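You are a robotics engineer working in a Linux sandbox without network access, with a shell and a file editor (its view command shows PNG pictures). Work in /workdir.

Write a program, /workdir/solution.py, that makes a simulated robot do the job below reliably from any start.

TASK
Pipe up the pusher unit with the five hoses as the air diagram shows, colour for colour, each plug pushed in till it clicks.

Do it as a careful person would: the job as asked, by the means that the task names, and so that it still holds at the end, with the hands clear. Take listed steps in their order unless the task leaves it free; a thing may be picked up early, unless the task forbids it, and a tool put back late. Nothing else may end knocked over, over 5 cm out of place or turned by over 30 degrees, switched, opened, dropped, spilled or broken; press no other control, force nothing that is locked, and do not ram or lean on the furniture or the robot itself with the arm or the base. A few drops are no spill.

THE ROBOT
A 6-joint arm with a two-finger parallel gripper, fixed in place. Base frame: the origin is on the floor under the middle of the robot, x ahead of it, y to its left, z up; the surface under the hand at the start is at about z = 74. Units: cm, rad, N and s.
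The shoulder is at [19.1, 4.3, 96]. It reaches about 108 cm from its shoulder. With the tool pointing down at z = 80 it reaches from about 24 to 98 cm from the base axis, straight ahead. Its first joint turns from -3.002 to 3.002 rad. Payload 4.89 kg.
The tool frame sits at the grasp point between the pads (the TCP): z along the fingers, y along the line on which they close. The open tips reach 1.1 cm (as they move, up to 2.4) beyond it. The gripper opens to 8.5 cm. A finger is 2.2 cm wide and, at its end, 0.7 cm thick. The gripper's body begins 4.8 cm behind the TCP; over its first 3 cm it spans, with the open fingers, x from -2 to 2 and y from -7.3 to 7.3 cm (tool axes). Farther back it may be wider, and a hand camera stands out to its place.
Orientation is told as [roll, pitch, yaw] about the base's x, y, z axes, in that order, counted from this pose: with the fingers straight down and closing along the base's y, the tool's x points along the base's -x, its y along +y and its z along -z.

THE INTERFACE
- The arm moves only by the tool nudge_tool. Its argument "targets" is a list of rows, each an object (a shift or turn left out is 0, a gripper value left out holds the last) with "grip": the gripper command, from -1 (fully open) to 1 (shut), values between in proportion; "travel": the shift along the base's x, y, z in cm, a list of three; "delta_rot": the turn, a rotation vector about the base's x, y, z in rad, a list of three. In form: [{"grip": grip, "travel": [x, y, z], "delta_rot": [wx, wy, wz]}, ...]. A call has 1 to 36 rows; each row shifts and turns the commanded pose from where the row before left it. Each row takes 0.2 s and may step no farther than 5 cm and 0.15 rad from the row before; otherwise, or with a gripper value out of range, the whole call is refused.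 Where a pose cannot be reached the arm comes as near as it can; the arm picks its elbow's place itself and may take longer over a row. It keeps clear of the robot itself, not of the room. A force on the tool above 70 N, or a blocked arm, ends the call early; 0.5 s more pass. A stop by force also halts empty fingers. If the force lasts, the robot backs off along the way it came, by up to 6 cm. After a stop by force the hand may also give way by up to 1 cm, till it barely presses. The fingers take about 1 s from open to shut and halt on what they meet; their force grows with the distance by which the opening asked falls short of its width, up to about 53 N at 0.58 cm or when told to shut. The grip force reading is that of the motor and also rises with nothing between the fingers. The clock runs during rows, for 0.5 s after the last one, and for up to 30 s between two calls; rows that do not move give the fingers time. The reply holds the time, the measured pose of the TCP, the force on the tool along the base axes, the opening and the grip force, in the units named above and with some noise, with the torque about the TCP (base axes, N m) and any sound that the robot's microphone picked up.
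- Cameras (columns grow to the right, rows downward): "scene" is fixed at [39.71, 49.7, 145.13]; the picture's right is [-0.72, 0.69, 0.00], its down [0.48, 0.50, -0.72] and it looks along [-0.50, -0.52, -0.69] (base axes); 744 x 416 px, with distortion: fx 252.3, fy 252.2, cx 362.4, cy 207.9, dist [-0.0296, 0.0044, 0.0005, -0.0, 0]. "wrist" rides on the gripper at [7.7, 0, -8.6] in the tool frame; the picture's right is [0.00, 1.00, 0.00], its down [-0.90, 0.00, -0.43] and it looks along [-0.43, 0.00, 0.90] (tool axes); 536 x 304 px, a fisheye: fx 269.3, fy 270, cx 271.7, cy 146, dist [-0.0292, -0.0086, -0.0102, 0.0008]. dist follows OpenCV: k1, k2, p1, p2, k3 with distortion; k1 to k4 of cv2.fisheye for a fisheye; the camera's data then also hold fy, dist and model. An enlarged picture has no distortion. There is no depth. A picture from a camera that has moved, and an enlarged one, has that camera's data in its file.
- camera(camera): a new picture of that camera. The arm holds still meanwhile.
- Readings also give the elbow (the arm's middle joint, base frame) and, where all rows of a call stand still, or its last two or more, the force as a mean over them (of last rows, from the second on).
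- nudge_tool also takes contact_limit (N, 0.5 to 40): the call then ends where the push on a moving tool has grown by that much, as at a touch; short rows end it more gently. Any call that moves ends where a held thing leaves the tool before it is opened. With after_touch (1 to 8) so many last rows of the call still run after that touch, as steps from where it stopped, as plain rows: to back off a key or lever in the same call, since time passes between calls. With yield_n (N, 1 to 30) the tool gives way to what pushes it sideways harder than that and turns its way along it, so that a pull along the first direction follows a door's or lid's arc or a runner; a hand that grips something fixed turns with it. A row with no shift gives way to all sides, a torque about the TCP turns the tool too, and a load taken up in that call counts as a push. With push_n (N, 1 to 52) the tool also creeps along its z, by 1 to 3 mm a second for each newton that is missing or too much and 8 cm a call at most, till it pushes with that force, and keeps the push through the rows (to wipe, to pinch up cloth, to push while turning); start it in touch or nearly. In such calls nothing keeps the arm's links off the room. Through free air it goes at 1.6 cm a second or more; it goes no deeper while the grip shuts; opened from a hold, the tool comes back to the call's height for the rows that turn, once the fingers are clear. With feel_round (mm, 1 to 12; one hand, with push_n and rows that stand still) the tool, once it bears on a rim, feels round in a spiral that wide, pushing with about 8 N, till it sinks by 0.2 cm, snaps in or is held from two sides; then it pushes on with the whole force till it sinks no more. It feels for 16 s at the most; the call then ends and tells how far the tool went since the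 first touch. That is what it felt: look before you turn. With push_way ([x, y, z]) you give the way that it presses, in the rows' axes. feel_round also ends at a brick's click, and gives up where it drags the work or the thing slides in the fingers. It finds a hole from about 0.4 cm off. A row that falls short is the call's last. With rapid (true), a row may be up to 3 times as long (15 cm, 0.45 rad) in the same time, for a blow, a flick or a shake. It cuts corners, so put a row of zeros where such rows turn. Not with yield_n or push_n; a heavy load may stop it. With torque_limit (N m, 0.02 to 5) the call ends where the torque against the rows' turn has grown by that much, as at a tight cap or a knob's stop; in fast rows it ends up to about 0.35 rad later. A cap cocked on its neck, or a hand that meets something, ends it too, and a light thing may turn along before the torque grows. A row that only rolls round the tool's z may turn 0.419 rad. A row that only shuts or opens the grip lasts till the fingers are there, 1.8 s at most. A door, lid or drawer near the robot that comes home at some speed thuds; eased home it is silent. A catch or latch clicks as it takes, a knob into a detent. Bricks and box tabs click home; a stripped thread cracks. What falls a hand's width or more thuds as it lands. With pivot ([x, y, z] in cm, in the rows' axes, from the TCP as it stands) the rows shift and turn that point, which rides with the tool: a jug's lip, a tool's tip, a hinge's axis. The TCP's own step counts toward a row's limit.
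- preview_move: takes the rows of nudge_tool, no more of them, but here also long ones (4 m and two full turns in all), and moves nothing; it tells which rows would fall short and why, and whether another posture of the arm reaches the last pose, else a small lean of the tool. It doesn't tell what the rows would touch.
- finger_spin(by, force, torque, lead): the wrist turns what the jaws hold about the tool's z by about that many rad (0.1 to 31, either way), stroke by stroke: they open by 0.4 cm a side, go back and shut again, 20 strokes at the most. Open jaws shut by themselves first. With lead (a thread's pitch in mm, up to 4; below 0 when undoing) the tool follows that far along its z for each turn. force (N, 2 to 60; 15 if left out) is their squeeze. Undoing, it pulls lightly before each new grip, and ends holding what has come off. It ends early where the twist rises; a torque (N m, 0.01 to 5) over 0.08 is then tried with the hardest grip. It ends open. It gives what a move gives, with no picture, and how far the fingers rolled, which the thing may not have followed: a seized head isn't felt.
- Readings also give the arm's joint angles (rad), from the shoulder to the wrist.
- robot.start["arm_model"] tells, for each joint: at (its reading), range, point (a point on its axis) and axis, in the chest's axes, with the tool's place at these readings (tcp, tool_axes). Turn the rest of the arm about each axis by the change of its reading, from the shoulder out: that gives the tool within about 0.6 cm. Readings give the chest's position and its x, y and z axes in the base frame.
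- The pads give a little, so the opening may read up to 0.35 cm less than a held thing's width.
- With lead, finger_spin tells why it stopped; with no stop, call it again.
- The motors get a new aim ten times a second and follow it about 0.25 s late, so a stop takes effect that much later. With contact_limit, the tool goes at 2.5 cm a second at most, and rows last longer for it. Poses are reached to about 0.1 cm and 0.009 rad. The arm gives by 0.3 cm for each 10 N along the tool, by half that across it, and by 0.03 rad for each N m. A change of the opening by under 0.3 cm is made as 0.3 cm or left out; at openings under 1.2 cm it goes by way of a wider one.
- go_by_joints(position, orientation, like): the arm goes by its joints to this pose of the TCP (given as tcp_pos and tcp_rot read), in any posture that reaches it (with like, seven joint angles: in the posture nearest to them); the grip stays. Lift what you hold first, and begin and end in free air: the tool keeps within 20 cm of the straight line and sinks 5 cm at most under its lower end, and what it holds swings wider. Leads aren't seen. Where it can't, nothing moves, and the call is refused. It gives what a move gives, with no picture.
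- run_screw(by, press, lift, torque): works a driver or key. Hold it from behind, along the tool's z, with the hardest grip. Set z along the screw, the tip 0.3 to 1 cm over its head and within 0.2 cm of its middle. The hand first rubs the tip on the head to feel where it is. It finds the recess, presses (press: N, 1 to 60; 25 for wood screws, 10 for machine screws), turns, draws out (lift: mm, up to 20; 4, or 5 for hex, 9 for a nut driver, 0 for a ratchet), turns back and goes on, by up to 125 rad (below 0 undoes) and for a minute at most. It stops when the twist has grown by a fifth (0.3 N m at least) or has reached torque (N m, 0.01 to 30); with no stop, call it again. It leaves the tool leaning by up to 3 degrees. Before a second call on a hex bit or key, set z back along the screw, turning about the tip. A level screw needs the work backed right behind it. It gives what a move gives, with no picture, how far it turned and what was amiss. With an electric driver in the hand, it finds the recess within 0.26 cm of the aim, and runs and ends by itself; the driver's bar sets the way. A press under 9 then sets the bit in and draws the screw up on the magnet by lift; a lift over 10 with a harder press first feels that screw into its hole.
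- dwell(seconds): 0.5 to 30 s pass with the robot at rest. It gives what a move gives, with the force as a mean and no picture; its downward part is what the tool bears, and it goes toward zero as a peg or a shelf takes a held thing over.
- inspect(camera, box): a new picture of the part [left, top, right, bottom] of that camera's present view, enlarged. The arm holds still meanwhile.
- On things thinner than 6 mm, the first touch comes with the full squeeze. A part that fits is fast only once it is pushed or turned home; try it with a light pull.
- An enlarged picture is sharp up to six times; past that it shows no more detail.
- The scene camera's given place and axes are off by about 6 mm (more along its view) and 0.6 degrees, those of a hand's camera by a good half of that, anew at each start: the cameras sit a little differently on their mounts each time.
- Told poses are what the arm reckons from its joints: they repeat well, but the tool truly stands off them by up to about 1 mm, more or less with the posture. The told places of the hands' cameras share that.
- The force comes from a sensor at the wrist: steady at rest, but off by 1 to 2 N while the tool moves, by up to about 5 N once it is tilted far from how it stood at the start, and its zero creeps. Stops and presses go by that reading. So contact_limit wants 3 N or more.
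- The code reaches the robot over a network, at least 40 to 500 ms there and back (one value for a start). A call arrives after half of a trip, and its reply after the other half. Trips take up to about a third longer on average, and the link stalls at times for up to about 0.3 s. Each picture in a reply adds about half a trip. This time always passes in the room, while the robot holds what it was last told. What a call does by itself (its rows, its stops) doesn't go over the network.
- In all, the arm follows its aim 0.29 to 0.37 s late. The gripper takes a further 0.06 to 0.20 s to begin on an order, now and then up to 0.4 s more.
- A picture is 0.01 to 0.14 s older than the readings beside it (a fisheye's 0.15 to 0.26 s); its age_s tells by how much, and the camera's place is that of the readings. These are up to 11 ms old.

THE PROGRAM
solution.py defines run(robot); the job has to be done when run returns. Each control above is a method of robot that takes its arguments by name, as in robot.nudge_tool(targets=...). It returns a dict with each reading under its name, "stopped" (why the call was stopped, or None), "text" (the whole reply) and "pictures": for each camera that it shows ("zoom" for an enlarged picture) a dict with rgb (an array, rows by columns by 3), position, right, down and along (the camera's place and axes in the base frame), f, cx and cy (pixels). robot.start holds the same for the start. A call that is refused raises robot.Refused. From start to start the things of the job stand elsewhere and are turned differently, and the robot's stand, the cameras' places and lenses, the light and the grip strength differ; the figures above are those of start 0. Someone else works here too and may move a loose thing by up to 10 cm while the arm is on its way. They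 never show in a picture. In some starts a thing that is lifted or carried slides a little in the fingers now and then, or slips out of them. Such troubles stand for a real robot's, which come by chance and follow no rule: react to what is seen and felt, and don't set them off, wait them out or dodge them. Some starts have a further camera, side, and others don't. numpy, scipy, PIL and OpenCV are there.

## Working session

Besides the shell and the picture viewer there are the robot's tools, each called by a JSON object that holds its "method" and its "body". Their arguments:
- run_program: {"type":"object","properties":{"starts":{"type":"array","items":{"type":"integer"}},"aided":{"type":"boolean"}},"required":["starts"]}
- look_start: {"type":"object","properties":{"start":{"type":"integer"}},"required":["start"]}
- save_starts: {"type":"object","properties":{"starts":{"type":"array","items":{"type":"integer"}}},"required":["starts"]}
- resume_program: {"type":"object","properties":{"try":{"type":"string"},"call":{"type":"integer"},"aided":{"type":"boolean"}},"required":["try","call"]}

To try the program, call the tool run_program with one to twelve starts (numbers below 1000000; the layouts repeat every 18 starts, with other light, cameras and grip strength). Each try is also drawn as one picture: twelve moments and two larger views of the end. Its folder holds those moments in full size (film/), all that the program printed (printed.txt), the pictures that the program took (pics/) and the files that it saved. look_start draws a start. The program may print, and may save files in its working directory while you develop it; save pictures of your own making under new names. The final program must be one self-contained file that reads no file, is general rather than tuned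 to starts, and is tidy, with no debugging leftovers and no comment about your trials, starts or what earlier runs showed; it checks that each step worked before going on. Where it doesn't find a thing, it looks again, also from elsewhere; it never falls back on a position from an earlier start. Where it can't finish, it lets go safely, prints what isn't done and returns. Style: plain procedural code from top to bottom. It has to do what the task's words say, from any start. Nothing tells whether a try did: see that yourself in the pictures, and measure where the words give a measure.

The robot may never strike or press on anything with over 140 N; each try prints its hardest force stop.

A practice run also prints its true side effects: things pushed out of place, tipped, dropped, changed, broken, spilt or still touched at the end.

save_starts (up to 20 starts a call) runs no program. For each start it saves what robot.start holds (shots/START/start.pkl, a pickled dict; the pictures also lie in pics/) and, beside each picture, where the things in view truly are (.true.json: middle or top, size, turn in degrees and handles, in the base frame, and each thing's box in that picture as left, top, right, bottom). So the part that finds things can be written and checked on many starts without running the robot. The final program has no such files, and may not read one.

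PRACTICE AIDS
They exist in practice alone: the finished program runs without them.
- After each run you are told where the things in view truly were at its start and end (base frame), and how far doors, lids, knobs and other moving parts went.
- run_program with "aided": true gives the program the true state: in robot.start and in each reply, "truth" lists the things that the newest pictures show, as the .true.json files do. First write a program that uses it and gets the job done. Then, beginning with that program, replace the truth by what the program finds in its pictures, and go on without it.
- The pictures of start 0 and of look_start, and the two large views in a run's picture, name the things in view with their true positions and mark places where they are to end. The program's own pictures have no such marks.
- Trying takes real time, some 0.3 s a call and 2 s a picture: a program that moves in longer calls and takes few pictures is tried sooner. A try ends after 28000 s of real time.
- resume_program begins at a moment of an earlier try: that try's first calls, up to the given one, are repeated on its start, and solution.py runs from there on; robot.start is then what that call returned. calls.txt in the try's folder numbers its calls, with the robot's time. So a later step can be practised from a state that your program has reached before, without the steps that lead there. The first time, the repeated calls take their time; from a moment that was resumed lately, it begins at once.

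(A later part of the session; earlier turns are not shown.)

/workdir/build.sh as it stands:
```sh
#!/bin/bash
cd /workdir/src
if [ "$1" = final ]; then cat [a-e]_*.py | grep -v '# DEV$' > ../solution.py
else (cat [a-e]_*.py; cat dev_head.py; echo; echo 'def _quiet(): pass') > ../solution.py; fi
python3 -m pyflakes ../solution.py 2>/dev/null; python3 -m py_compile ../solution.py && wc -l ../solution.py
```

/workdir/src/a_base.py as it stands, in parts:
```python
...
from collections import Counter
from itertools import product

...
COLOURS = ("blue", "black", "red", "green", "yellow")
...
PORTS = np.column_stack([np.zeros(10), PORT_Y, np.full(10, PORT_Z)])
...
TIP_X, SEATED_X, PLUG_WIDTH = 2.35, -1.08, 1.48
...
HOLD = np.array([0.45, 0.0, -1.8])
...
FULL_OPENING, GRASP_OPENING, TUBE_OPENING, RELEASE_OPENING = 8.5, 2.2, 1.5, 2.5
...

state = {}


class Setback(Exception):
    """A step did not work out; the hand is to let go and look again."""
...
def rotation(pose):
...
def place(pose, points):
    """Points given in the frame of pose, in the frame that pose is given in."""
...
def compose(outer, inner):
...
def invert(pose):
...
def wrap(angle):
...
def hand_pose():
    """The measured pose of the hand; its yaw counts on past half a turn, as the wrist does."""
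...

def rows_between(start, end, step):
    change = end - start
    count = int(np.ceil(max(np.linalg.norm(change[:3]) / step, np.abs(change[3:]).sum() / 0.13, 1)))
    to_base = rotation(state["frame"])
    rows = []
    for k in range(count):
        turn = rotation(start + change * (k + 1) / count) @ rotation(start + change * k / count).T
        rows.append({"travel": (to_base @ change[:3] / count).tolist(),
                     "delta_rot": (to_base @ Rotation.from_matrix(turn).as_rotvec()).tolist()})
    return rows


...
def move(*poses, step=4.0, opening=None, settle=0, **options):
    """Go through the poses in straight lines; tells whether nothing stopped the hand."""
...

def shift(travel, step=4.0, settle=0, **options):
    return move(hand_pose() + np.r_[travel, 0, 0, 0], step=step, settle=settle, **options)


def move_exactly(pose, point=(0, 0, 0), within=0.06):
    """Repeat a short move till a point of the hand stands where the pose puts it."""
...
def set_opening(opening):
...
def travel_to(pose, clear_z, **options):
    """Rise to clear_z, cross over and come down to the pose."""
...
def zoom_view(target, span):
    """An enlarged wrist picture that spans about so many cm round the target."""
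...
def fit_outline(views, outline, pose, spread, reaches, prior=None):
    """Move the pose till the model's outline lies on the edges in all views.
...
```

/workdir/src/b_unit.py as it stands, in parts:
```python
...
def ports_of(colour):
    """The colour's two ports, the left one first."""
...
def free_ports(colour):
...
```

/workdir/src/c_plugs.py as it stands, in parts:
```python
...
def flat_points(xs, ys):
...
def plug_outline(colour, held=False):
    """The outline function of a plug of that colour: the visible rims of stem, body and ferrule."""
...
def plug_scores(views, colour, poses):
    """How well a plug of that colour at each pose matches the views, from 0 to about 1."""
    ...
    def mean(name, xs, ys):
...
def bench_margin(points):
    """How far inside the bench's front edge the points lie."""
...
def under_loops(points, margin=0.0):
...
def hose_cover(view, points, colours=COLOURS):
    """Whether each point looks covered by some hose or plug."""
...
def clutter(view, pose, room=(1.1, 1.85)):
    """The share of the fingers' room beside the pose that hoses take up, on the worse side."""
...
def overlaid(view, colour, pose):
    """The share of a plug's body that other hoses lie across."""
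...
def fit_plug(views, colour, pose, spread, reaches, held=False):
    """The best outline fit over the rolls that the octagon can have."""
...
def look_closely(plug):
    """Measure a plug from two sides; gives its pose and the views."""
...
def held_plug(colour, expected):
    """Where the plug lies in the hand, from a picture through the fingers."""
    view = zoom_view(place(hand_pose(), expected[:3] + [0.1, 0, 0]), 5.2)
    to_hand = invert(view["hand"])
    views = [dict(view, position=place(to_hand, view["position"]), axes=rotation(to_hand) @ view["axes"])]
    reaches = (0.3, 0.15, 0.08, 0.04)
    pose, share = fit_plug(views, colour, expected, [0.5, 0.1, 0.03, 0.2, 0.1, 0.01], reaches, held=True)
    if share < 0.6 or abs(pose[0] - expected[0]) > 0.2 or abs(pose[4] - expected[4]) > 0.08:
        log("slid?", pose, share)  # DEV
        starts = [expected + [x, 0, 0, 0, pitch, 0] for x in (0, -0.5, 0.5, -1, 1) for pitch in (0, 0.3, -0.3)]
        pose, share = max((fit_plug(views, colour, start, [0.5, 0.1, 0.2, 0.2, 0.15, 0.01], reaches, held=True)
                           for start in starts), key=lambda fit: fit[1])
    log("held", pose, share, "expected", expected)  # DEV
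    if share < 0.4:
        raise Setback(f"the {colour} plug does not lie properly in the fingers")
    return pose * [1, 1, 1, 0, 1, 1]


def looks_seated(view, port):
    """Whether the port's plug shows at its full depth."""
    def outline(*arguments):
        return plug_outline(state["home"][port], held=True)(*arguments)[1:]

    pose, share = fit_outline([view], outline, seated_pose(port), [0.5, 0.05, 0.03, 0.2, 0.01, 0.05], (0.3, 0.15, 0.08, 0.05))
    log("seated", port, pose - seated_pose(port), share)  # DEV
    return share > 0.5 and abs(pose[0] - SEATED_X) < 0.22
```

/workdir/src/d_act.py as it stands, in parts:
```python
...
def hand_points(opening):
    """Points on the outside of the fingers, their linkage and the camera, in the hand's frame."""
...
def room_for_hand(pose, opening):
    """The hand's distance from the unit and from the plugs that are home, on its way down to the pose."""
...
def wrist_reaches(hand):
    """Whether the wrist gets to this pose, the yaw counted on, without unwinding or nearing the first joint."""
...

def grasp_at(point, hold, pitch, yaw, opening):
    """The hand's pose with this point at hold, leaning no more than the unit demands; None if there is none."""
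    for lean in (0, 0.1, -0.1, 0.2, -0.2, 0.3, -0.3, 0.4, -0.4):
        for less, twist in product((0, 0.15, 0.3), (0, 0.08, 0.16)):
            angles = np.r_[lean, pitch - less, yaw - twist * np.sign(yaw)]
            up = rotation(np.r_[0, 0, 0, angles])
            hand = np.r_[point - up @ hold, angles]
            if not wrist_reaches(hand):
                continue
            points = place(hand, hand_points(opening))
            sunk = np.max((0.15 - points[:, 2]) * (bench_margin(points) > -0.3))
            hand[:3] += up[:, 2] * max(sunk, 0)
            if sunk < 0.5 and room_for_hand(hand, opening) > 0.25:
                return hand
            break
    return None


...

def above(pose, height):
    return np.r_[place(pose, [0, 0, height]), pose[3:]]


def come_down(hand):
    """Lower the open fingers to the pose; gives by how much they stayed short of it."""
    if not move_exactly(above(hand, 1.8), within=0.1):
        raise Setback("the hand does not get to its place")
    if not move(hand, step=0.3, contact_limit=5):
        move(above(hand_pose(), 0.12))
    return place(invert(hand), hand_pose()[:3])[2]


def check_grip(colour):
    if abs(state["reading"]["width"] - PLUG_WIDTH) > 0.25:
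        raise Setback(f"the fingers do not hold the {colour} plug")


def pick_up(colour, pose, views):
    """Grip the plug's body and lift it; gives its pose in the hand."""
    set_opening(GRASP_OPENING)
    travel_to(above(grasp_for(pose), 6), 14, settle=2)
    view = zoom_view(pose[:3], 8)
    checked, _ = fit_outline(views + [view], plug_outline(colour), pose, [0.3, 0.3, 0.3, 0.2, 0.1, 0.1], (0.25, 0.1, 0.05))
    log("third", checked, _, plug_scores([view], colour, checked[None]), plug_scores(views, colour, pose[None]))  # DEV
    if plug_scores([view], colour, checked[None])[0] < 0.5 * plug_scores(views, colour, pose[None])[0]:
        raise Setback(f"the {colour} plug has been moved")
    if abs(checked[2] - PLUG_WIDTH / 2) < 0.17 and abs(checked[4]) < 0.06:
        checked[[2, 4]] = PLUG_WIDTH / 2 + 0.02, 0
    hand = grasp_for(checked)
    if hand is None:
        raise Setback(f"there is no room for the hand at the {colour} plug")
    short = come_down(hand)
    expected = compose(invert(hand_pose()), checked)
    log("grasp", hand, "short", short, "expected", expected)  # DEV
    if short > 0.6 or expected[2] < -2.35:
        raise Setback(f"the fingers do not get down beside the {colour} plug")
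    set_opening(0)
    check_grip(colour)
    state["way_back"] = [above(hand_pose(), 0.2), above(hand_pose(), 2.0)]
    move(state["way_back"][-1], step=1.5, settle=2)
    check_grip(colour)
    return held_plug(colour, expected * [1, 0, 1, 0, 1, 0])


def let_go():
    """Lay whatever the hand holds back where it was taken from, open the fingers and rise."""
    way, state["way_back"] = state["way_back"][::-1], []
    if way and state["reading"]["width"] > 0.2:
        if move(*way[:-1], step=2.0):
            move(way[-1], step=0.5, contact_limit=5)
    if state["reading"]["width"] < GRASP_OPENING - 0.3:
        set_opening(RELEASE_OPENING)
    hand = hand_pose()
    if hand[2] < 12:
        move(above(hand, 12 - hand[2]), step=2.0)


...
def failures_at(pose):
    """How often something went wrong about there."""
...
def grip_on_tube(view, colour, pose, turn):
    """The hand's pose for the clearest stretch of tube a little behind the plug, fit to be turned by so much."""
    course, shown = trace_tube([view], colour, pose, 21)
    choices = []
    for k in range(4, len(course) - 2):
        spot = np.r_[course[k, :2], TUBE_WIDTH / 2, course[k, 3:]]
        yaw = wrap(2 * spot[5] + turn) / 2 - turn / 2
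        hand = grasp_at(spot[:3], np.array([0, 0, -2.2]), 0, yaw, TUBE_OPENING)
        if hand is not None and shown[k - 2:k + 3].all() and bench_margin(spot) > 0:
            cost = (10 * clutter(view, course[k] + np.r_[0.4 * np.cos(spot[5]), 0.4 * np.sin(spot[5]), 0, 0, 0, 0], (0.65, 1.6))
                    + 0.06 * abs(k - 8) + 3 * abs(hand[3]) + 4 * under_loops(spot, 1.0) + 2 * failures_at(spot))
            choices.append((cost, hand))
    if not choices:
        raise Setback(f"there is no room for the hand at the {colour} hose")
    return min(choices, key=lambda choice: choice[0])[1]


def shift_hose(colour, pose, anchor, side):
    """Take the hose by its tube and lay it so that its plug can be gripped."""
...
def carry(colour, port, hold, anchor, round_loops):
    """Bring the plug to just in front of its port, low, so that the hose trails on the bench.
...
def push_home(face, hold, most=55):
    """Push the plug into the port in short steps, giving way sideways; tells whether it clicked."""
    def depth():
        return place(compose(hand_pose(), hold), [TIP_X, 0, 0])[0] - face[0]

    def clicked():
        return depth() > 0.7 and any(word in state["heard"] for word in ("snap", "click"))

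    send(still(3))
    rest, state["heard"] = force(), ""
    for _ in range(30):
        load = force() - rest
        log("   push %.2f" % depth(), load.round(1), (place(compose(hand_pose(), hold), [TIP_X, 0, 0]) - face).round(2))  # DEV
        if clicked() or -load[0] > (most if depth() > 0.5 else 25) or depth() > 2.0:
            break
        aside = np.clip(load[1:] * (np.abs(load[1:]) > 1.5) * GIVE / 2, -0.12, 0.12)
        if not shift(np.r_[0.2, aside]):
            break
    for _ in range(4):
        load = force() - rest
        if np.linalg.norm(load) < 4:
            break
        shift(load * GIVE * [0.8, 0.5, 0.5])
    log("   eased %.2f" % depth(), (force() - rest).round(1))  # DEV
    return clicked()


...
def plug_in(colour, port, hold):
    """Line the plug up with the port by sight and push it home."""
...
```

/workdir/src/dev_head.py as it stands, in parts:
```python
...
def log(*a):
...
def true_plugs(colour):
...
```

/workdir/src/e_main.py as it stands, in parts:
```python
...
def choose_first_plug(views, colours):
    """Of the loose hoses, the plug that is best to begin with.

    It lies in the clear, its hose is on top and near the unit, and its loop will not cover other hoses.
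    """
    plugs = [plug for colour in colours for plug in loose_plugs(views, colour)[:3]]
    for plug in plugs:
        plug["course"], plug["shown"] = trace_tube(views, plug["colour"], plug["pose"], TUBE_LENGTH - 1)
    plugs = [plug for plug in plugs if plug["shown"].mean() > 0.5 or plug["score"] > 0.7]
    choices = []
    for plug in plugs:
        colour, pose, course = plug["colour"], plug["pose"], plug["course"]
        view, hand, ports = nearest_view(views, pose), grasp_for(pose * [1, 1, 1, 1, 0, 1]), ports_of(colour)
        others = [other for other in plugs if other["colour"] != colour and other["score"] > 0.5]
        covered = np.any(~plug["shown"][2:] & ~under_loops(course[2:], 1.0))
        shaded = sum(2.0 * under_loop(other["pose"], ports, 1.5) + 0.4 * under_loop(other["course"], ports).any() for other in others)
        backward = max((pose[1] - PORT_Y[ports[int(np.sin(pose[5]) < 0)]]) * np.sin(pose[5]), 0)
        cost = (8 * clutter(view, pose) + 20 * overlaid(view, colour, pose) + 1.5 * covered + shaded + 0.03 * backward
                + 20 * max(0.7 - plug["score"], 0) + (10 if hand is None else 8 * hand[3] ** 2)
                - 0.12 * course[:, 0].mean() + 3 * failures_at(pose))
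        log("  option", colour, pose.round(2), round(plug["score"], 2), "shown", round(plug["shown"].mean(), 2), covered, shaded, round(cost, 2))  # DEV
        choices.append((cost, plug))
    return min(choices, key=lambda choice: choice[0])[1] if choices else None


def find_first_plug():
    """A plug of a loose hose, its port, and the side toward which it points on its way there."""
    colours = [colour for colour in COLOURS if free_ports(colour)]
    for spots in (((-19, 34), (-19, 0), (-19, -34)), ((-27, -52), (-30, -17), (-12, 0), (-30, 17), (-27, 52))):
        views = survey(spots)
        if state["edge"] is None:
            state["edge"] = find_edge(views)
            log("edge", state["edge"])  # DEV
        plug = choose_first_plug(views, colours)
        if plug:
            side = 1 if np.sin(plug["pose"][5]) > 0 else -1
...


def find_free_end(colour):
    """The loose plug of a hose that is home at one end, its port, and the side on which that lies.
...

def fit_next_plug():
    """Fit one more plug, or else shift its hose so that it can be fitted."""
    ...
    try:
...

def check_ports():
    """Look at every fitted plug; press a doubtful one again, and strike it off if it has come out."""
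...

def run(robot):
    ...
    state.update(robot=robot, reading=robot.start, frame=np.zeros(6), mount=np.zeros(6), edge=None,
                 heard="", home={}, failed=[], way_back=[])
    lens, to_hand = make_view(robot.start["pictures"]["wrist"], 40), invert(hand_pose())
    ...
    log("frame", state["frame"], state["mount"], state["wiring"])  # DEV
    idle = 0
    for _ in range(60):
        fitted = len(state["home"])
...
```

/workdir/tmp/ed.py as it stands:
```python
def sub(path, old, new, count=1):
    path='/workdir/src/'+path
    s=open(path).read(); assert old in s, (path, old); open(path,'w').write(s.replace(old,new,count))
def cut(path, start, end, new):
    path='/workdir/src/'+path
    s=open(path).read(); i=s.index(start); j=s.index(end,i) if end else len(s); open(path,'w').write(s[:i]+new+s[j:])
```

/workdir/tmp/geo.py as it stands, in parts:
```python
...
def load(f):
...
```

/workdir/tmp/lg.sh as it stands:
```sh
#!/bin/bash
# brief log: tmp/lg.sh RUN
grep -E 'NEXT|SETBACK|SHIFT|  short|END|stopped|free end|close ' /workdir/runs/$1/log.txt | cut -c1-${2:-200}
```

```bash
cd /workdir; ./build.sh; grep -a '{' runs/011_start1/log.txt | cut -c1-900; grep -av '{' runs/011_start1/log.txt | cut -c1-110
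```

```text
1246 ../solution.py
32 2.2 0.6 14 {'stopped': None, 'would fall short': "row 10, 11, 12, 13, 14 (row 10: the arm would meet the robot's body; short by 0.8 cm and 0.087 rad; another posture of the arm reaches the last pose)", 'truth': [{'name': 'blue hose', 'centre': [67.7, -13.1, 74.4], 'corners': [[58.2, -24.2, 74.7], [77.2, -2.0, 74.7], [77.2, -2.0, 74.7], [58.2, -24.2, 74.7]], 'top_z': 74.7}, {'name': 'blue hose plug', 'centre': [78.6, -0.4, 74.7], 'size': [1.6, 1.6, 4.7], 'yaw': -40.0, 'tilt': 90, 'foot_top_z': [73.7, 75.8]}, {'name': 'blue hose plug', 'centre': [56.8, -25.9, 74.7], 'size': [1.6, 1.6, 4.7], 'yaw': -40.0, 'tilt': 90, 'foot_top_z': [73.7, 75.8]}, {'name': 'black hose', 'centre': [50.1, -19.2, 74.4], 'corners': [[61.6, -10.1, 74.7], [61.6, -10.1, 74.7], [38.7, -28.2, 74.7], [38.7, -28.2, 74.7]], 'top_z': 74.7}, {'name': 'black hose plug', 'centre': [63.3, -8.8, 74.7], 'size': [1.6, 1.6, 4.
44 2.2 0.6 14 {'stopped': None, 'every row is in reach': '', 'truth': [{'name': 'blue hose', 'centre': [67.7, -13.1, 74.4], 'corners': [[58.2, -24.2, 74.7], [77.2, -2.0, 74.7], [77.2, -2.0, 74.7], [58.2, -24.2, 74.7]], 'top_z': 74.7}, {'name': 'blue hose plug', 'centre': [78.6, -0.4, 74.7], 'size': [1.6, 1.6, 4.7], 'yaw': -40.0, 'tilt': 90, 'foot_top_z': [73.7, 75.8]}, {'name': 'blue hose plug', 'centre': [56.8, -25.9, 74.7], 'size': [1.6, 1.6, 4.7], 'yaw': -40.0, 'tilt': 90, 'foot_top_z': [73.7, 75.8]}, {'name': 'black hose', 'centre': [50.1, -19.2, 74.4], 'corners': [[61.6, -10.1, 74.7], [61.6, -10.1, 74.7], [38.7, -28.2, 74.7], [38.7, -28.2, 74.7]], 'top_z': 74.7}, {'name': 'black hose plug', 'centre': [63.3, -8.8, 74.7], 'size': [1.6, 1.6, 4.7], 'yaw': -52.0, 'tilt': 90, 'foot_top_z': [73.7, 75.8]}, {'name': 'black hose plug', 'centre': [37.0, -29.6,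 74.7], 'size': [1.6, 1.6, 4.7], '
32 2.2 0 9  would fall short: row 9 (row 9: the arm would meet the robot's body; short by 2.6 cm and 0.0 rad; 
32 2.2 0.15 10  would fall short: row 9, 10 (row 9: the arm would meet the robot's body; short by 4.3 cm and 0
32 2.2 0.3 11  would fall short: row 9, 10, 11 (row 9: the arm would meet the robot's body; short by 4.3 cm an
32 2.2 0.45 12  would fall short: row 9, 10, 11, 12 (row 9: the arm would meet the robot's body; short by 1.0 
32 2.6 0 12  would fall short: row 9 (row 9: joint 6 at its end (1 is at the shoulder); short by 1.0 cm and 0.
32 2.6 0.15 13  would fall short: row 10, 12, 13 (row 10: joint 6 at its end (1 is at the shoulder); short by 
32 2.6 0.3 14  would fall short: row 11, 12, 13, 14 (row 11: joint 6 at its end (1 is at the shoulder); short 
32 2.6 0.45 15  would fall short: row 10, 11, 12, 13, 14, 15 (row 10: the arm would meet the robot's body; sho
32 2.6 0.6 17  would fall short: row 11, 12, 13, 14, 15, 16, 17 (row 11: the arm would meet the robot's body; 
36 2.2 0 9  every row is in reach
36 2.2 0.15 10  every row is in reach
36 2.2 0.3 11  would fall short: row 10, 11 (row 10: the arm would meet the robot's body; short by 2.0 cm and 
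36 2.2 0.45 12  would fall short: row 10, 11, 12 (row 10: the arm would meet the robot's body; short by 2.7 cm
36 2.2 0.6 14  would fall short: row 11, 12, 13, 14 (row 11: the arm would meet the robot's body; short by 0.3
36 2.6 0 12  would fall short: row 9 (row 9: joint 6 at its end (1 is at the shoulder); short by 0.4 cm and 0.
36 2.6 0.15 13  would fall short: row 10 (row 10: joint 6 at its end (1 is at the shoulder); short by 0.4 cm a
36 2.6 0.3 14  would fall short: row 11, 13, 14 (row 11: joint 6 at its end (1 is at the shoulder); short by 0
36 2.6 0.45 15  would fall short: row 12, 13, 14, 15 (row 12: the arm would meet the robot's body; short by 0.
36 2.6 0.6 17  would fall short: row 12, 13, 14, 15, 16, 17 (row 12: the arm would meet the robot's body; shor
40 2.2 0 9  every row is in reach
40 2.2 0.15 10  every row is in reach
40 2.2 0.3 11  every row is in reach
40 2.2 0.45 12  every row is in reach
40 2.2 0.6 14  every row is in reach
40 2.6 0 12  every row is in reach
40 2.6 0.15 13  every row is in reach
40 2.6 0.3 14  every row is in reach
40 2.6 0.45 15  would fall short: row 13, 14, 15 (row 13: the arm would meet the robot's body; short by 1.8 cm
40 2.6 0.6 17  would fall short: row 14, 15, 16, 17 (row 14: the arm would meet the robot's body; short by 0.3
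44 2.2 0 9  every row is in reach
44 2.2 0.15 10  every row is in reach
44 2.2 0.3 11  every row is in reach
44 2.2 0.45 12  every row is in reach
44 2.6 0 12  every row is in reach
44 2.6 0.15 13  every row is in reach
44 2.6 0.3 14  every row is in reach
44 2.6 0.45 15  every row is in reach
44 2.6 0.6 17  every row is in reach
```

```bash
cd /workdir/tmp; python3 - <<'E'
from ed import *
sub('a_base.py','def rows_between(start, end, step):','def rows_between(start, end, step, turn_step=0.13):')
sub('a_base.py','np.abs(change[3:]).sum() / 0.13','np.abs(change[3:]).sum() / turn_step')
sub('a_base.py','def shift(travel','''def in_reach(*poses):
    """Whether the arm could go through these poses."""
    way = [hand_pose(), *poses]
    rows = [row for start, end in zip(way, way[1:]) for row in rows_between(start, end, 15, 0.4)]
    return "would fall short" not in state["robot"].preview_move(targets=rows)


def shift(travel''')

cut('c_plugs.py','    pose, share = fit_plug(views, colour, expected, [0.5, 0.1, 0.03','    if share < 0.6 or','''    z_spread = 0.04 if colour == "black" else 0.15
    pose, share = fit_plug(views, colour, expected, [0.5, 0.1, z_spread, 0.2, 0.1, 0.01], reaches, held=True)
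''')
sub('c_plugs.py','share > 0.5 and abs(pose[0] - SEATED_X) < 0.22','share > 0.5 and -0.2 < pose[0] - SEATED_X < 0.4')

cut('d_act.py','def grasp_at','def above','''def grasps_at(point, hold, pitch, yaw, opening):
    """The hand's poses with this point at hold that clear the unit and the bench, the straightest first."""
    options = product((0, 0.1, -0.1, 0.2, -0.2, 0.3, -0.3, 0.4, -0.4), (0, 0.15, 0.3, 0.45))
    for lean, less in sorted(options, key=lambda option: 2 * abs(option[0]) + option[1]):
        if less and pitch - less < -0.05:
            continue
        for twist in (0, 0.08, 0.16):
            angles = np.r_[lean, pitch - less, yaw - twist * np.sign(yaw)]
            up = rotation(np.r_[0, 0, 0, angles])
            hand = np.r_[point - up @ hold, angles]
            if wrist_reaches(hand):
                points = place(hand, hand_points(opening))
                sunk = np.max((0.15 - points[:, 2]) * (bench_margin(points) > -0.3))
                hand[:3] += up[:, 2] * max(sunk, 0)
                if sunk < 0.5 and room_for_hand(hand, opening) > 0.25:
                    yield hand
                break


def plug_grasps(pose):
    if pose[4] < 0.9 and not under_loops(pose, 0.5):
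        yield from grasps_at(pose[:3], HOLD, np.clip(pose[4], -0.35, 0.65), pose[5], GRASP_OPENING)


def grasp_for(pose):
    """The best of a plug's grasps that the arm reaches, or None."""
    return next((hand for hand in islice(plug_grasps(pose), 12) if in_reach(above(hand, 6), hand)), None)


''')
sub('a_base.py','from itertools import product','from itertools import islice, product')
cut('d_act.py','def pick_up','def let_go','''def grip_afresh(colour, pose, views):
    """Carry a plug that is held by its top to a clear place close by and grip it there properly; gives its pose."""
    others = [other for other in COLOURS if other != colour]
    room = flat_points(np.arange(-2.0, 2.1, 0.25), np.arange(-2.1, 2.2, 0.3))
    choices = []
    for along, across in product((0, -1.5, -3), (-4, -3, -2, -1.2, 1.2, 2, 3, 4)):
        spot = compose(np.r_[pose[:2], PLUG_WIDTH / 2, 0, 0, pose[5]], np.r_[along, across, 0, 0, 0, 0])
        spot[5] = pose[5]
        hand = next(plug_grasps(spot), None)
        if hand is not None and bench_margin(spot) > 1:
            cover = np.mean([hose_cover(view, place(spot, room), others).mean() for view in views])
            choices.append((cover + 0.01 * np.hypot(along, across) + 0.1 * abs(hand[3]), spot, hand))
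    if not choices:
        raise Setback(f"there is no clear place near the {colour} plug")
    _, spot, hand = min(choices, key=lambda choice: choice[0])
    height = place(invert(pose), hand_pose()[:3])[2] + HOLD[2]
    log("AFRESH", spot, height)  # DEV
    move(above(hand_pose(), 1.3), above(hand, height + 1.3), step=1.0)
    move(above(hand, height), step=0.3, contact_limit=5)
    check_grip(colour)
    set_opening(GRASP_OPENING)
    move(hand, step=0.2, contact_limit=5) or move(above(hand_pose(), 0.12))
    set_opening(0)
    return spot


def pick_up(colour, pose, hand, views):
    """Grip the plug's body and lift it; gives its pose in the hand."""
    set_opening(GRASP_OPENING)
    travel_to(above(hand, 6), 14, settle=2)
    view = zoom_view(pose[:3], 8)
    checked, _ = fit_outline(views + [view], plug_outline(colour), pose, [0.3, 0.3, 0.3, 0.2, 0.1, 0.1], (0.25, 0.1, 0.05))
    log("third", checked, _, plug_scores([view], colour, checked[None]), plug_scores(views, colour, pose[None]))  # DEV
    if plug_scores([view], colour, checked[None])[0] < 0.5 * plug_scores(views, colour, pose[None])[0]:
        raise Setback(f"the {colour} plug has been moved")
    if abs(checked[2] - PLUG_WIDTH / 2) < 0.3 and abs(checked[4]) < 0.06:
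        checked[[2, 4]] = PLUG_WIDTH / 2, 0
    hand = grasp_for(checked)
    if hand is None:
        raise Setback(f"there is no room for the hand at the {colour} plug")
    short = come_down(hand)
    log("grasp", hand, "short", short, "expected", compose(invert(hand_pose()), checked))  # DEV
    if short > 0.85:
        raise Setback(f"the fingers do not get down beside the {colour} plug")
    set_opening(0)
    check_grip(colour)
    if short > 0.35:
        checked = grip_afresh(colour, checked, views)
        check_grip(colour)
    expected = compose(invert(hand_pose()), checked)
    if expected[2] < -2.35:
        raise Setback(f"the fingers do not get down beside the {colour} plug")
    state["way_back"] = [above(hand_pose(), 0.2), above(hand_pose(), 2.0)]
    move(state["way_back"][-1], step=1.5, settle=2)
    check_grip(colour)
    return held_plug(colour, expected * [1, 0, 1, 0, 1, 0])


''')
sub('d_act.py','''    move(hand, step=0.2, contact_limit=5) or move(above(hand_pose(), 0.12))
''','''    lower(hand)
''')
cut('d_act.py','def come_down','def check_grip','''def lower(hand):
    """Go down to the pose, or to just above what the fingers meet; gives by how much they stayed short."""
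    if not move(hand, step=0.3, contact_limit=5):
        move(above(hand_pose(), 0.12))
    return place(invert(hand), hand_pose()[:3])[2]


def come_down(hand):
    if not move_exactly(above(hand, 1.8), within=0.1):
        raise Setback("the hand does not get to its place")
    return lower(hand)


''')
sub('d_act.py','''        hand = grasp_at(spot[:3], np.array([0, 0, -2.2]), 0, yaw, TUBE_OPENING)
''','''        hand = next(grasps_at(spot[:3], np.array([0, 0, -2.2]), 0, yaw, TUBE_OPENING), None)
''')
sub('d_act.py','-load[0] > (most if depth() > 0.5 else 25)','-load[0] > np.interp(depth(), (0.1, 0.7), (14, most))')

sub('e_main.py','grasp_for(pose * [1, 1, 1, 1, 0, 1]), ports_of(colour)','next(plug_grasps(pose * [1, 1, 1, 1, 0, 1]), None), ports_of(colour)')
sub('e_main.py','''def find_first_plug():
    """A plug of a loose hose, its port, and the side toward which it points on its way there."""
    colours = [colour for colour in COLOURS if free_ports(colour)]
''','''def find_first_plug(colours):
    """A plug of one of these loose hoses, its port, and the side toward which it points on its way there."""
''')
cut('e_main.py','def fit_next_plug','def check_ports','''def fit_plug_or_shift_hose(plug, port, side):
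    """Fit the plug; where it cannot be gripped, or gripping it has failed, shift its hose instead."""
    colour, pose = plug["colour"], plug["pose"]
    anchor = next((other for other in ports_of(colour) if other in state["home"]), None)
    tries, hand = failures_at(pose), None
    state["failed"].append(pose[:2])
    log("NEXT", colour, "port", port, "side", side, "tries", tries)  # DEV
    if plug["score"] > 0 and not under_loops(pose) and tries % 3 < 2:
        pose, views = look_closely(plug)
        pose[5] = side * np.pi / 2 + wrap(pose[5] - side * np.pi / 2)
        log("close", colour, pose.round(2), "clutter", [round(float(clutter(view, pose)), 2) for view in views], [round(float(overlaid(view, colour, pose)), 2) for view in views], [t[:3] for t in true_plugs(colour)])  # DEV
        crowded = min(clutter(view, pose) for view in views) > 0.05
        if min(overlaid(view, colour, pose) for view in views) < 0.1 and not (crowded and tries % 3):
            hand = grasp_for(pose)
    if hand is not None:
        hold = pick_up(colour, pose, hand, views)
        carry(colour, port, hold, anchor, under_loops(plug["course"][0 if anchor is None else 34:], 1.0).any())
        plug_in(colour, port, hold)
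        state["failed"].pop()
    elif anchor is not None or tries:
        shift_hose(colour, pose, anchor, side)


def work_on_a_hose():
    """Go on with a hose that is begun, or begin one; a hose that gives trouble waits for the others."""
    ranks = {colour: (state["troubles"][colour] // 4, len(free_ports(colour))) for colour in COLOURS if free_ports(colour)}
    colours = [colour for colour in ranks if ranks[colour] == min(ranks.values())]
    begun, fitted = len(free_ports(colours[0])) == 1, len(state["home"])
    try:
        plug, port, side = find_free_end(colours[0]) if begun else find_first_plug(colours)
        colours = [plug["colour"]]
        fit_plug_or_shift_hose(plug, port, side)
    finally:
        if len(state["home"]) == fitted:
            state["troubles"].update(colours[:1] if begun else colours)


''')
cut('e_main.py','    idle = 0\n','    let_go()\n    survey','''    for _ in range(MOST_ATTEMPTS):
        try:
            if len(state["home"]) < len(PORTS):
                work_on_a_hose()
            if len(state["home"]) == len(PORTS):
                check_ports()
                if len(state["home"]) == len(PORTS):
                    break
        except Setback as setback:
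            log("SETBACK", setback)  # DEV
            let_go()
        if state["troubles"].total() > 20: break  # DEV
''')
sub('e_main.py','home={}, failed=[], way_back=[])','home={}, failed=[], troubles=Counter(), way_back=[])')
sub('a_base.py','state = {}\n','MOST_ATTEMPTS = 60\n\nstate = {}\n')
E
cd ..; ./build.sh; python3 --version; sed -i 's/SHIFT|/SHIFT|AFRESH|/' tmp/lg.sh; cat > tmp/ev.sh <<'E'
#!/bin/bash
# events: tmp/ev.sh RUNNO
for d in /workdir/runs/$1_start*; do echo "== $(basename $d)"; grep -aE 'SETBACK|SHIFT|AFRESH|PRESS|slid|END|left the|Traceback' $d/log.txt | cut -c1-${2:-110}; done
E
chmod +x tmp/ev.sh
```

```text
1297 ../solution.py
Python 3.13.15
```

{"method": "run_program", "body": {"starts": [1,8,9,10,11,12], "aided": true}}

```text
start 1: the program ran to its end; ended at 825 s after 585 calls; force stops 0; side effects: none; picture: runs/012_start1/film.png
truly, at the start (base frame, cm): blue hose middle [67.7, -13.1, 74.4]; blue hose plug middle [78.6, -0.4, 74.7], turned -40.0 degrees; blue hose plug middle [56.8, -25.9, 74.7], turned -40.0 degrees; black hose middle [50.1, -19.2, 74.4]; black hose plug middle [63.3, -8.8, 74.7], turned -52.0 degrees; black hose plug middle [37.0, -29.6, 74.7], turned -52.0 degrees; red hose middle [54.0, -31.4, 74.4]; red hose plug middle [65.0, -18.7, 74.7], turned -41.0 degrees; red hose plug middle [43.1, -44.1, 74.7], turned -41.0 degrees; green hose middle [38.7, -41.8, 74.4]; green hose plug middle [47.4, -27.5, 74.7], turned -33.0 degrees; green hose plug middle [30.1, -56.2, 74.7], turned -32.0 degrees; yellow hose middle [32.5, -54.8, 74.8]; yellow hose plug middle [48.6, -50.5, 74.7], turned 100.0 degrees; yellow hose plug middle [17.9, -62.5, 74.7], turned -56.0 degrees; pusher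 unit middle [57.9, -48.4, 78.8], turned -128.0 degrees
truly, at the end (base frame, cm): blue hose middle [60.8, -22.8, 77.4]; blue hose plug middle [72.2, -21.9, 78.5], turned -126.0 degrees; blue hose plug middle [63.4, -33.4, 78.5], turned 55.0 degrees; black hose middle [56.9, -27.4, 77.7]; black hose plug middle [67.7, -27.9, 78.5], turned -126.0 degrees; black hose plug middle [60.6, -37.0, 78.5], turned 55.0 degrees; red hose middle [47.4, -39.5, 77.1]; red hose plug middle [57.8, -40.4, 78.5], turned -126.0 degrees; red hose plug middle [51.4, -48.8, 78.5], turned 56.0 degrees; green hose middle [43.4, -45.5, 77.8]; green hose plug middle [55.1, -44.1, 78.5], turned -125.0 degrees; green hose plug middle [45.3, -56.6, 78.5], turned 54.0 degrees; yellow hose middle [37.2, -53.3, 77.7]; yellow hose plug middle [48.6, -52.3, 78.5], turned 49.0 degrees; yellow hose plug middle [39.4, -64.1, 78.5], turned 52.0 degrees; pusher unit middle [57.9, -48.4, 78.8], turned -128.0 degrees
All five hoses are plugged in.

start 8: the program ran to its end; ended at 938 s after 665 calls; force stops 0; side effects: none; picture: runs/012_start8/film.png
truly, at the start (base frame, cm): blue hose middle [70.1, -12.9, 74.5]; blue hose plug middle [84.3, -4.2, 74.7], turned -57.0 degrees; blue hose plug middle [55.2, -20.6, 74.8], turned -72.0 degrees; black hose middle [61.4, -15.2, 74.4]; black hose plug middle [70.6, -1.2, 74.7], turned -33.0 degrees; black hose plug middle [52.3, -29.2, 74.7], turned -33.0 degrees; red hose middle [52.6, -29.3, 75.3]; red hose plug middle [56.7, -13.4, 74.9], turned -33.0 degrees; red hose plug middle [45.1, -44.2, 74.7], turned -35.0 degrees; green hose middle [29.4, -40.6, 74.4]; green hose plug middle [42.1, -29.6, 74.7], turned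 -49.0 degrees; green hose plug middle [16.7, -51.6, 74.7], turned -49.0 degrees; yellow hose middle [31.3, -46.9, 74.4]; yellow hose plug middle [45.1, -37.3, 74.7], turned -55.0 degrees; yellow hose plug middle [17.7, -56.6, 74.7], turned -55.0 degrees
truly, at the end (base frame, cm): blue hose middle [63.5, -18.3, 77.4]; blue hose plug middle [74.9, -18.9, 78.5], turned -132.0 degrees; blue hose plug middle [64.8, -29.2, 78.5], turned 51.0 degrees; black hose middle [59.1, -22.4, 77.7]; black hose plug middle [69.7, -24.2, 78.5], turned -134.0 degrees; black hose plug middle [61.6, -32.4, 78.5], turned 49.0 degrees; red hose middle [48.7, -32.8, 78.4]; red hose plug middle [58.4, -35.6, 78.5], turned 46.0 degrees; red hose plug middle [51.0, -43.1, 78.5], turned -135.0 degrees; green hose middle [43.5, -38.8, 77.8]; green hose plug middle [55.2, -38.8, 78.5], turned -132.0 degrees; green hose plug middle [44.0, -50.1, 78.5], turned 47.0 degrees; yellow hose middle [36.3, -45.9, 77.4]; yellow hose plug middle [47.8, -46.2, 78.5], turned -131.0 degrees; yellow hose plug middle [37.2, -56.8, 78.5], turned 48.0 degrees; pusher unit middle [57.5, -43.4, 78.8], turned -135.0 degrees
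All five hoses are plugged in.

start 9: the program ran to its end; ended at 729 s after 517 calls; force stops 0; side effects: none; picture: runs/012_start9/film.png
truly, at the start (base frame, cm): blue hose middle [50.9, -31.7, 74.4]; blue hose plug middle [66.4, -25.3, 74.7], turned -67.0 degrees; blue hose plug middle [35.4, -38.2, 74.7], turned -67.0 degrees; black hose middle [54.7, -28.7, 74.7]; black hose plug middle [63.7, -14.5, 74.7], turned 148.0 degrees; black hose plug middle [46.6, -43.3, 74.7], turned -29.0 degrees; red hose middle [51.7, -45.5, 74.4]; red hose plug middle [64.0, -34.1, 74.7], turned -47.0 degrees; red hose plug middle [39.4, -56.9, 74.7], turned -47.0 degrees; green hose middle [19.0, -63.7, 74.4]; green hose plug middle [30.3, -51.4, 74.7], turned -42.0 degrees; green hose plug middle [7.8, -76.2, 74.7], turned -42.0 degrees; yellow hose middle [36.2, -61.6, 74.4]; yellow hose plug middle [48.4, -50.1, 74.7], turned -47.0 degrees; yellow hose plug middle [24.0, -73.1, 74.7], turned -47.0 degrees
truly, at the end (base frame, cm): blue hose middle [59.8, -31.3, 78.0]; blue hose plug middle [71.3, -30.5, 78.5], turned -126.0 degrees; blue hose plug middle [62.4, -42.0, 78.5], turned 54.0 degrees; black hose middle [56.8, -35.1, 78.0]; black hose plug middle [66.7, -36.4, 78.5], turned 53.0 degrees; black hose plug middle [59.7, -45.5, 78.5], turned -125.0 degrees; red hose middle [46.5, -48.1, 77.4]; red hose plug middle [56.9, -49.0, 78.5], turned -126.0 degrees; red hose plug middle [50.5, -57.4, 78.5], turned 56.0 degrees; green hose middle [42.4, -54.0, 77.9]; green hose plug middle [54.1, -52.7, 78.5], turned -125.0 degrees; green hose plug middle [44.3, -65.2, 78.5], turned 53.0 degrees; yellow hose middle [36.2, -62.0, 77.5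]; yellow hose plug middle [47.7, -60.9, 78.5], turned -125.0 degrees; yellow hose plug middle [38.5, -72.8, 78.5], turned 55.0 degrees; pusher unit middle [57.0, -57.0, 78.8], turned -128.0 degrees
All five hoses are plugged in.

start 10: the program ran to its end; ended at 788 s after 502 calls; force stops 0; side effects: none; picture: runs/012_start10/film.png
truly, at the start (base frame, cm): blue hose middle [79.3, -25.0, 74.4]; blue hose plug middle [91.0, -13.1, 74.7], turned -43.0 degrees; blue hose plug middle [67.1, -36.6, 74.7], turned -48.0 degrees; black hose middle [77.3, -6.9, 74.4]; black hose plug middle [89.1, 4.6, 74.7], turned -37.0 degrees; black hose plug middle [63.1, -15.6, 74.7], turned -65.0 degrees; red hose middle [72.8, -33.8, 74.5]; red hose plug middle [83.1, -20.5, 74.8], turned -43.0 degrees; red hose plug middle [61.7, -46.4, 74.7], turned -44.0 degrees; green hose middle [50.2, -44.6, 74.4]; green hose plug middle [59.9, -31.0, 74.7], turned -35.0 degrees; green hose plug middle [40.5, -58.3, 74.7], turned -35.0 degrees; yellow hose middle [39.8, -49.6, 74.4]; yellow hose plug middle [48.9, -35.5, 74.7], turned -33.0 degrees; yellow hose plug middle [30.8, -63.7, 74.7], turned -33.0 degrees; pusher unit middle [74.2, -46.6, 78.8], turned -131.0 degrees
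truly, at the end (base frame, cm): blue hose middle [78.7, -21.2, 77.5]; blue hose plug middle [90.1, -21.1, 78.5], turned -129.0 degrees; blue hose plug middle [80.5, -31.9, 78.5], turned 55.0 degrees; black hose middle [74.5, -25.6, 77.7]; black hose plug middle [85.2, -26.7, 78.5], turned -131.0 degrees; black hose plug middle [77.6, -35.4, 78.5], turned 51.0 degrees; red hose middle [64.3, -37.2, 77.2]; red hose plug middle [74.6, -38.7, 78.5], turned -130.0 degrees; red hose plug middle [67.6, -46.6, 78.5], turned 53.0 degrees; green hose middle [59.9, -42.8, 77.6]; green hose plug middle [71.6, -42.1, 78.5], turned -129.0 degrees; green hose plug middle [61.1, -54.1, 78.5], turned 50.0 degrees; yellow hose middle [53.1, -50.2, 78.0]; yellow hose plug middle [64.6, -49.9, 78.5], turned -130.0 degrees; yellow hose plug middle [54.7, -61.2, 78.5], turned 43.0 degrees; pusher unit middle [74.2, -46.6, 78.8], turned -131.0 degrees
All five hoses are plugged in.

start 11: the program ran to its end; ended at 622 s after 476 calls; force stops 0; side effects: none; picture: runs/012_start11/film.png
truly, at the start (base frame, cm): blue hose middle [62.7, -19.5, 74.4]; blue hose plug middle [73.0, -6.2, 74.7], turned -38.0 degrees; blue hose plug middle [52.5, -32.8, 74.7], turned -38.0 degrees; black hose middle [53.8, -14.6, 74.4]; black hose plug middle [62.3, -0.2, 74.7], turned -30.0 degrees; black hose plug middle [45.4, -29.1, 74.7], turned -30.0 degrees; red hose middle [40.8, -37.4, 74.4]; red hose plug middle [54.3, -27.7, 74.7], turned -49.0 degrees; red hose plug middle [25.8, -44.8, 74.7], turned -70.0 degrees; green hose middle [27.7, -34.8, 74.4]; green hose plug middle [38.9, -22.3, 74.7], turned -42.0 degrees; green hose plug middle [16.6, -47.3,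 74.7], turned -42.0 degrees; yellow hose middle [28.3, -59.4, 74.4]; yellow hose plug middle [40.3, -47.7, 74.7], turned -46.0 degrees; yellow hose plug middle [16.7, -71.5, 74.7], turned -44.0 degrees
truly, at the end (base frame, cm): blue hose middle [61.5, -24.1, 77.4]; blue hose plug middle [72.8, -25.7, 78.5], turned -138.0 degrees; blue hose plug middle [61.7, -35.0, 78.5], turned 43.0 degrees; black hose middle [56.7, -27.8, 77.7]; black hose plug middle [67.1, -30.5, 78.5], turned -138.0 degrees; black hose plug middle [58.3, -38.0, 78.5], turned 43.0 degrees; red hose middle [44.8, -37.7, 77.9]; red hose plug middle [54.9, -40.9, 78.5], turned -139.0 degrees; red hose plug middle [46.8, -47.6, 78.5], turned 42.0 degrees; green hose middle [39.7, -42.7, 77.7]; green hose plug middle [51.4, -43.8, 78.5], turned -137.0 degrees; green hose plug middle [39.2, -54.0, 78.5], turned 42.0 degrees; yellow hose middle [31.9, -49.2, 77.3]; yellow hose plug middle [43.4, -50.5, 78.5], turned -136.0 degrees; yellow hose plug middle [31.9, -60.2, 78.5], turned 44.0 degrees; pusher unit middle [53.2, -48.6, 78.8], turned -140.0 degrees
All five hoses are plugged in.

start 12: the program ran to its end; ended at 820 s after 519 calls; force stops 0; side effects: none; picture: runs/012_start12/film.png
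truly, at the start (base frame, cm): blue hose middle [67.7, -23.9, 74.4]; blue hose plug middle [81.1, -13.9, 74.7], turned -53.0 degrees; blue hose plug middle [54.3, -33.9, 74.7], turned -53.0 degrees; black hose middle [61.0, -17.8, 74.4]; black hose plug middle [74.1, -7.3, 74.7], turned -51.0 degrees; black hose plug middle [48.1, -28.4, 74.7], turned -51.0 degrees; red hose middle [54.4, -38.6, 74.4]; red hose plug middle [66.4, -26.9, 74.7], turned -46.0 degrees; red hose plug middle [42.5, -50.3, 74.7], turned -46.0 degrees; green hose middle [26.0, -48.6, 74.4]; green hose plug middle [36.9, -35.9, 74.7], turned -40.0 degrees; green hose plug middle [15.2, -61.4, 74.7], turned -41.0 degrees; yellow hose middle [34.3, -47.5, 74.4]; yellow hose plug middle [44.9, -34.6, 74.7], turned -39.0 degrees; yellow hose plug middle [23.8, -60.6, 74.7], turned -39.0 degrees; pusher unit middle [57.9, -56.8, 78.8], turned -130.0 degrees
truly, at the end (base frame, cm): blue hose middle [61.6, -31.3, 77.4]; blue hose plug middle [73.1, -30.8, 78.5], turned -128.0 degrees; blue hose plug middle [63.9, -42.0, 78.5], turned 53.0 degrees; black hose middle [57.5, -35.7, 77.7]; black hose plug middle [68.3, -36.6, 78.5], turned -129.0 degrees; black hose plug middle [60.9, -45.4, 78.5], turned 53.0 degrees; red hose middle [47.7, -47.7, 77.1]; red hose plug middle [58.1, -48.8, 78.5], turned -128.0 degrees; red hose plug middle [51.4, -57.0, 78.5], turned 54.0 degrees; green hose middle [43.5, -53.5, 77.9]; green hose plug middle [55.2, -52.4, 78.5], turned -127.0 degrees; green hose plug middle [45.1, -64.7, 78.5], turned 49.0 degrees; yellow hose middle [36.9, -61.1, 77.5]; yellow hose plug middle [48.5, -60.4, 78.5], turned -127.0 degrees; yellow hose plug middle [38.9, -71.9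, 78.5], turned 53.0 degrees; pusher unit middle [57.9, -56.8, 78.8], turned -130.0 degrees
All five hoses are plugged in.
```

```bash
cd /workdir; tmp/ev.sh 012
```

```text
== 012_start1
[83 118s] SETBACK the fingers do not get down beside the red plug
[92 131s] SHIFT red [-12.186, 13.231, 2.55, 0.0, 0.0, -1.774] to [-21.443, 6.05, 3.0, 0.0, 0.0, -1.133]
[110 163s] SHIFT red [-25.899, 7.333, 2.55, 0.0, 0.0, -0.623] to [-21.759, 12.521, 3.0, 0.0, 0.0, -0.912]
[134 203s] AFRESH [-19.172, 15.364, 0.74, 0.0, 0.0, 2.051] 0.446
[141 212s] slid? [0.615, -0.009, -1.781, 0.264, 0.011, 0.0] 0.016
[301 430s] SHIFT yellow [-13.568, -17.463, 2.55, 0.0, 0.0, -1.437] to [-15.522, -21.199, 3.0, 0.0, 0.0, -1.007
[326 472s] AFRESH [-15.471, -5.511, 0.74, 0.0, 0.0, 1.537] 0.293
[333 481s] slid? [0.692, 0.006, -1.857, 0.268, -0.008, 0.0] 0.028
[333 481s] SETBACK the yellow plug does not lie properly in the fingers
[345 500s] SHIFT yellow [-16.625, -12.756, 2.55, 0.0, 0.0, -1.343] to [-18.925, -15.565, 3.0, 0.0, 0.0, -1.106
[585 824s] END 10 setbacks 6
== 012_start10
[175 279s]    stopped: stopped in row 2: the held thing left the tool; the commanded pose is 
[175 282s] SETBACK the blue hose was stopped on its way
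[282 450s] AFRESH [-15.863, -22.265, 0.74, 0.0, 0.0, -1.644] 0.367
[289 460s] slid? [0.158, -0.066, -1.894, 0.01, 0.007, -0.004] 0.939
[502 788s] END 10 setbacks 1
== 012_start11
[476 622s] END 10 setbacks 0
== 012_start12
[83 139s] AFRESH [-8.185, 19.796, 0.74, 0.0, 0.0, 1.316] 0.504
[177 286s] AFRESH [-12.923, 39.264, 0.74, 0.0, 0.0, 1.44] 0.182
[184 297s] slid? [-0.046, 0.055, -1.877, -0.189, -0.013, 0.002] 0.969
[189 306s] SETBACK the blue plug has slid too far in the fingers
[388 621s] AFRESH [-22.599, -2.993, 0.74, 0.0, 0.0, 1.973] 0.45
[447 716s] slid? [0.393, 0.073, -1.848, 0.165, -0.09, 0.002] 0.924
[519 820s] END 10 setbacks 1
== 012_start8
[169 235s] SETBACK the fingers do not get down beside the yellow plug
[178 249s] SHIFT yellow [-16.715, -21.212, 2.55, 0.0, 0.0, 1.41] to [-19.565, -18.011, 3.0, 0.0, 0.0, 1.148]
[202 290s] AFRESH [-19.533, -29.789, 0.74, 0.0, 0.0, -1.749] 0.463
[209 299s] slid? [0.669, -0.034, -1.801, -0.01, -0.009, 0.0] 0.167
[283 400s] SHIFT green [-24.438, -0.443, 2.55, 0.0, 0.0, 0.121] to [-18.38, -12.131, 3.0, 0.0, 0.0, 0.846]
[300 429s] SHIFT green [-22.798, -11.658, 2.55, 0.0, 0.0, 1.035] to [-19.539, -14.952, 3.0, 0.0, 0.0, 1.251]
[407 582s] SHIFT black [-24.475, 19.824, 2.55, 0.0, 0.0, 0.135] to [-18.427, 8.325, 3.0, 0.0, 0.0, 0.847]
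[432 612s] SHIFT black [-23.399, 9.343, 2.55, 0.0, 0.0, 0.915] to [-19.312, 5.147, 3.0, 0.0, 0.0, 1.187]
[497 710s] SHIFT red [-8.545, 8.321, 2.55, 0.0, 0.0, -1.343] to [-15.759, 5.399, 3.0, 0.0, 0.0, -1.343]
[571 810s] SETBACK the red plug has been moved
[591 833s] SETBACK the red plug has been moved
[596 844s] SHIFT red [-24.361, 4.878, 2.55, 0.0, 0.0, 0.146] to [-18.868, -6.964, 3.0, 0.0, 0.0, 0.871]
[665 938s] END 10 setbacks 11
== 012_start9
[81 120s] AFRESH [-5.996, -1.396, 0.74, 0.0, 0.0, 1.082] 0.506
[88 130s] slid? [0.512, 0.02, -1.791, -0.002, 0.093, 0.002] 0.97
[174 249s] AFRESH [-16.988, -17.423, 0.74, 0.0, 0.0, -1.721] 0.592
[181 258s] slid? [0.157, 0.076, -1.77, 0.037, 0.002, -0.002] 0.954
[430 594s] SETBACK there is no room for the hand at the black hose
[434 602s] SETBACK there is no room for the hand at the black hose
[438 608s] SETBACK there is no room for the hand at the black hose
[442 616s] SETBACK there is no room for the hand at the black hose
[450 630s] SETBACK there is no room for the hand at the black hose
[458 645s] SHIFT black [-8.276, 8.403, 2.55, 0.0, 0.0, 1.68] to [-16.743, 13.249, 3.0, 0.0, 0.0, 0.967]
[517 729s] END 10 setbacks 6
```

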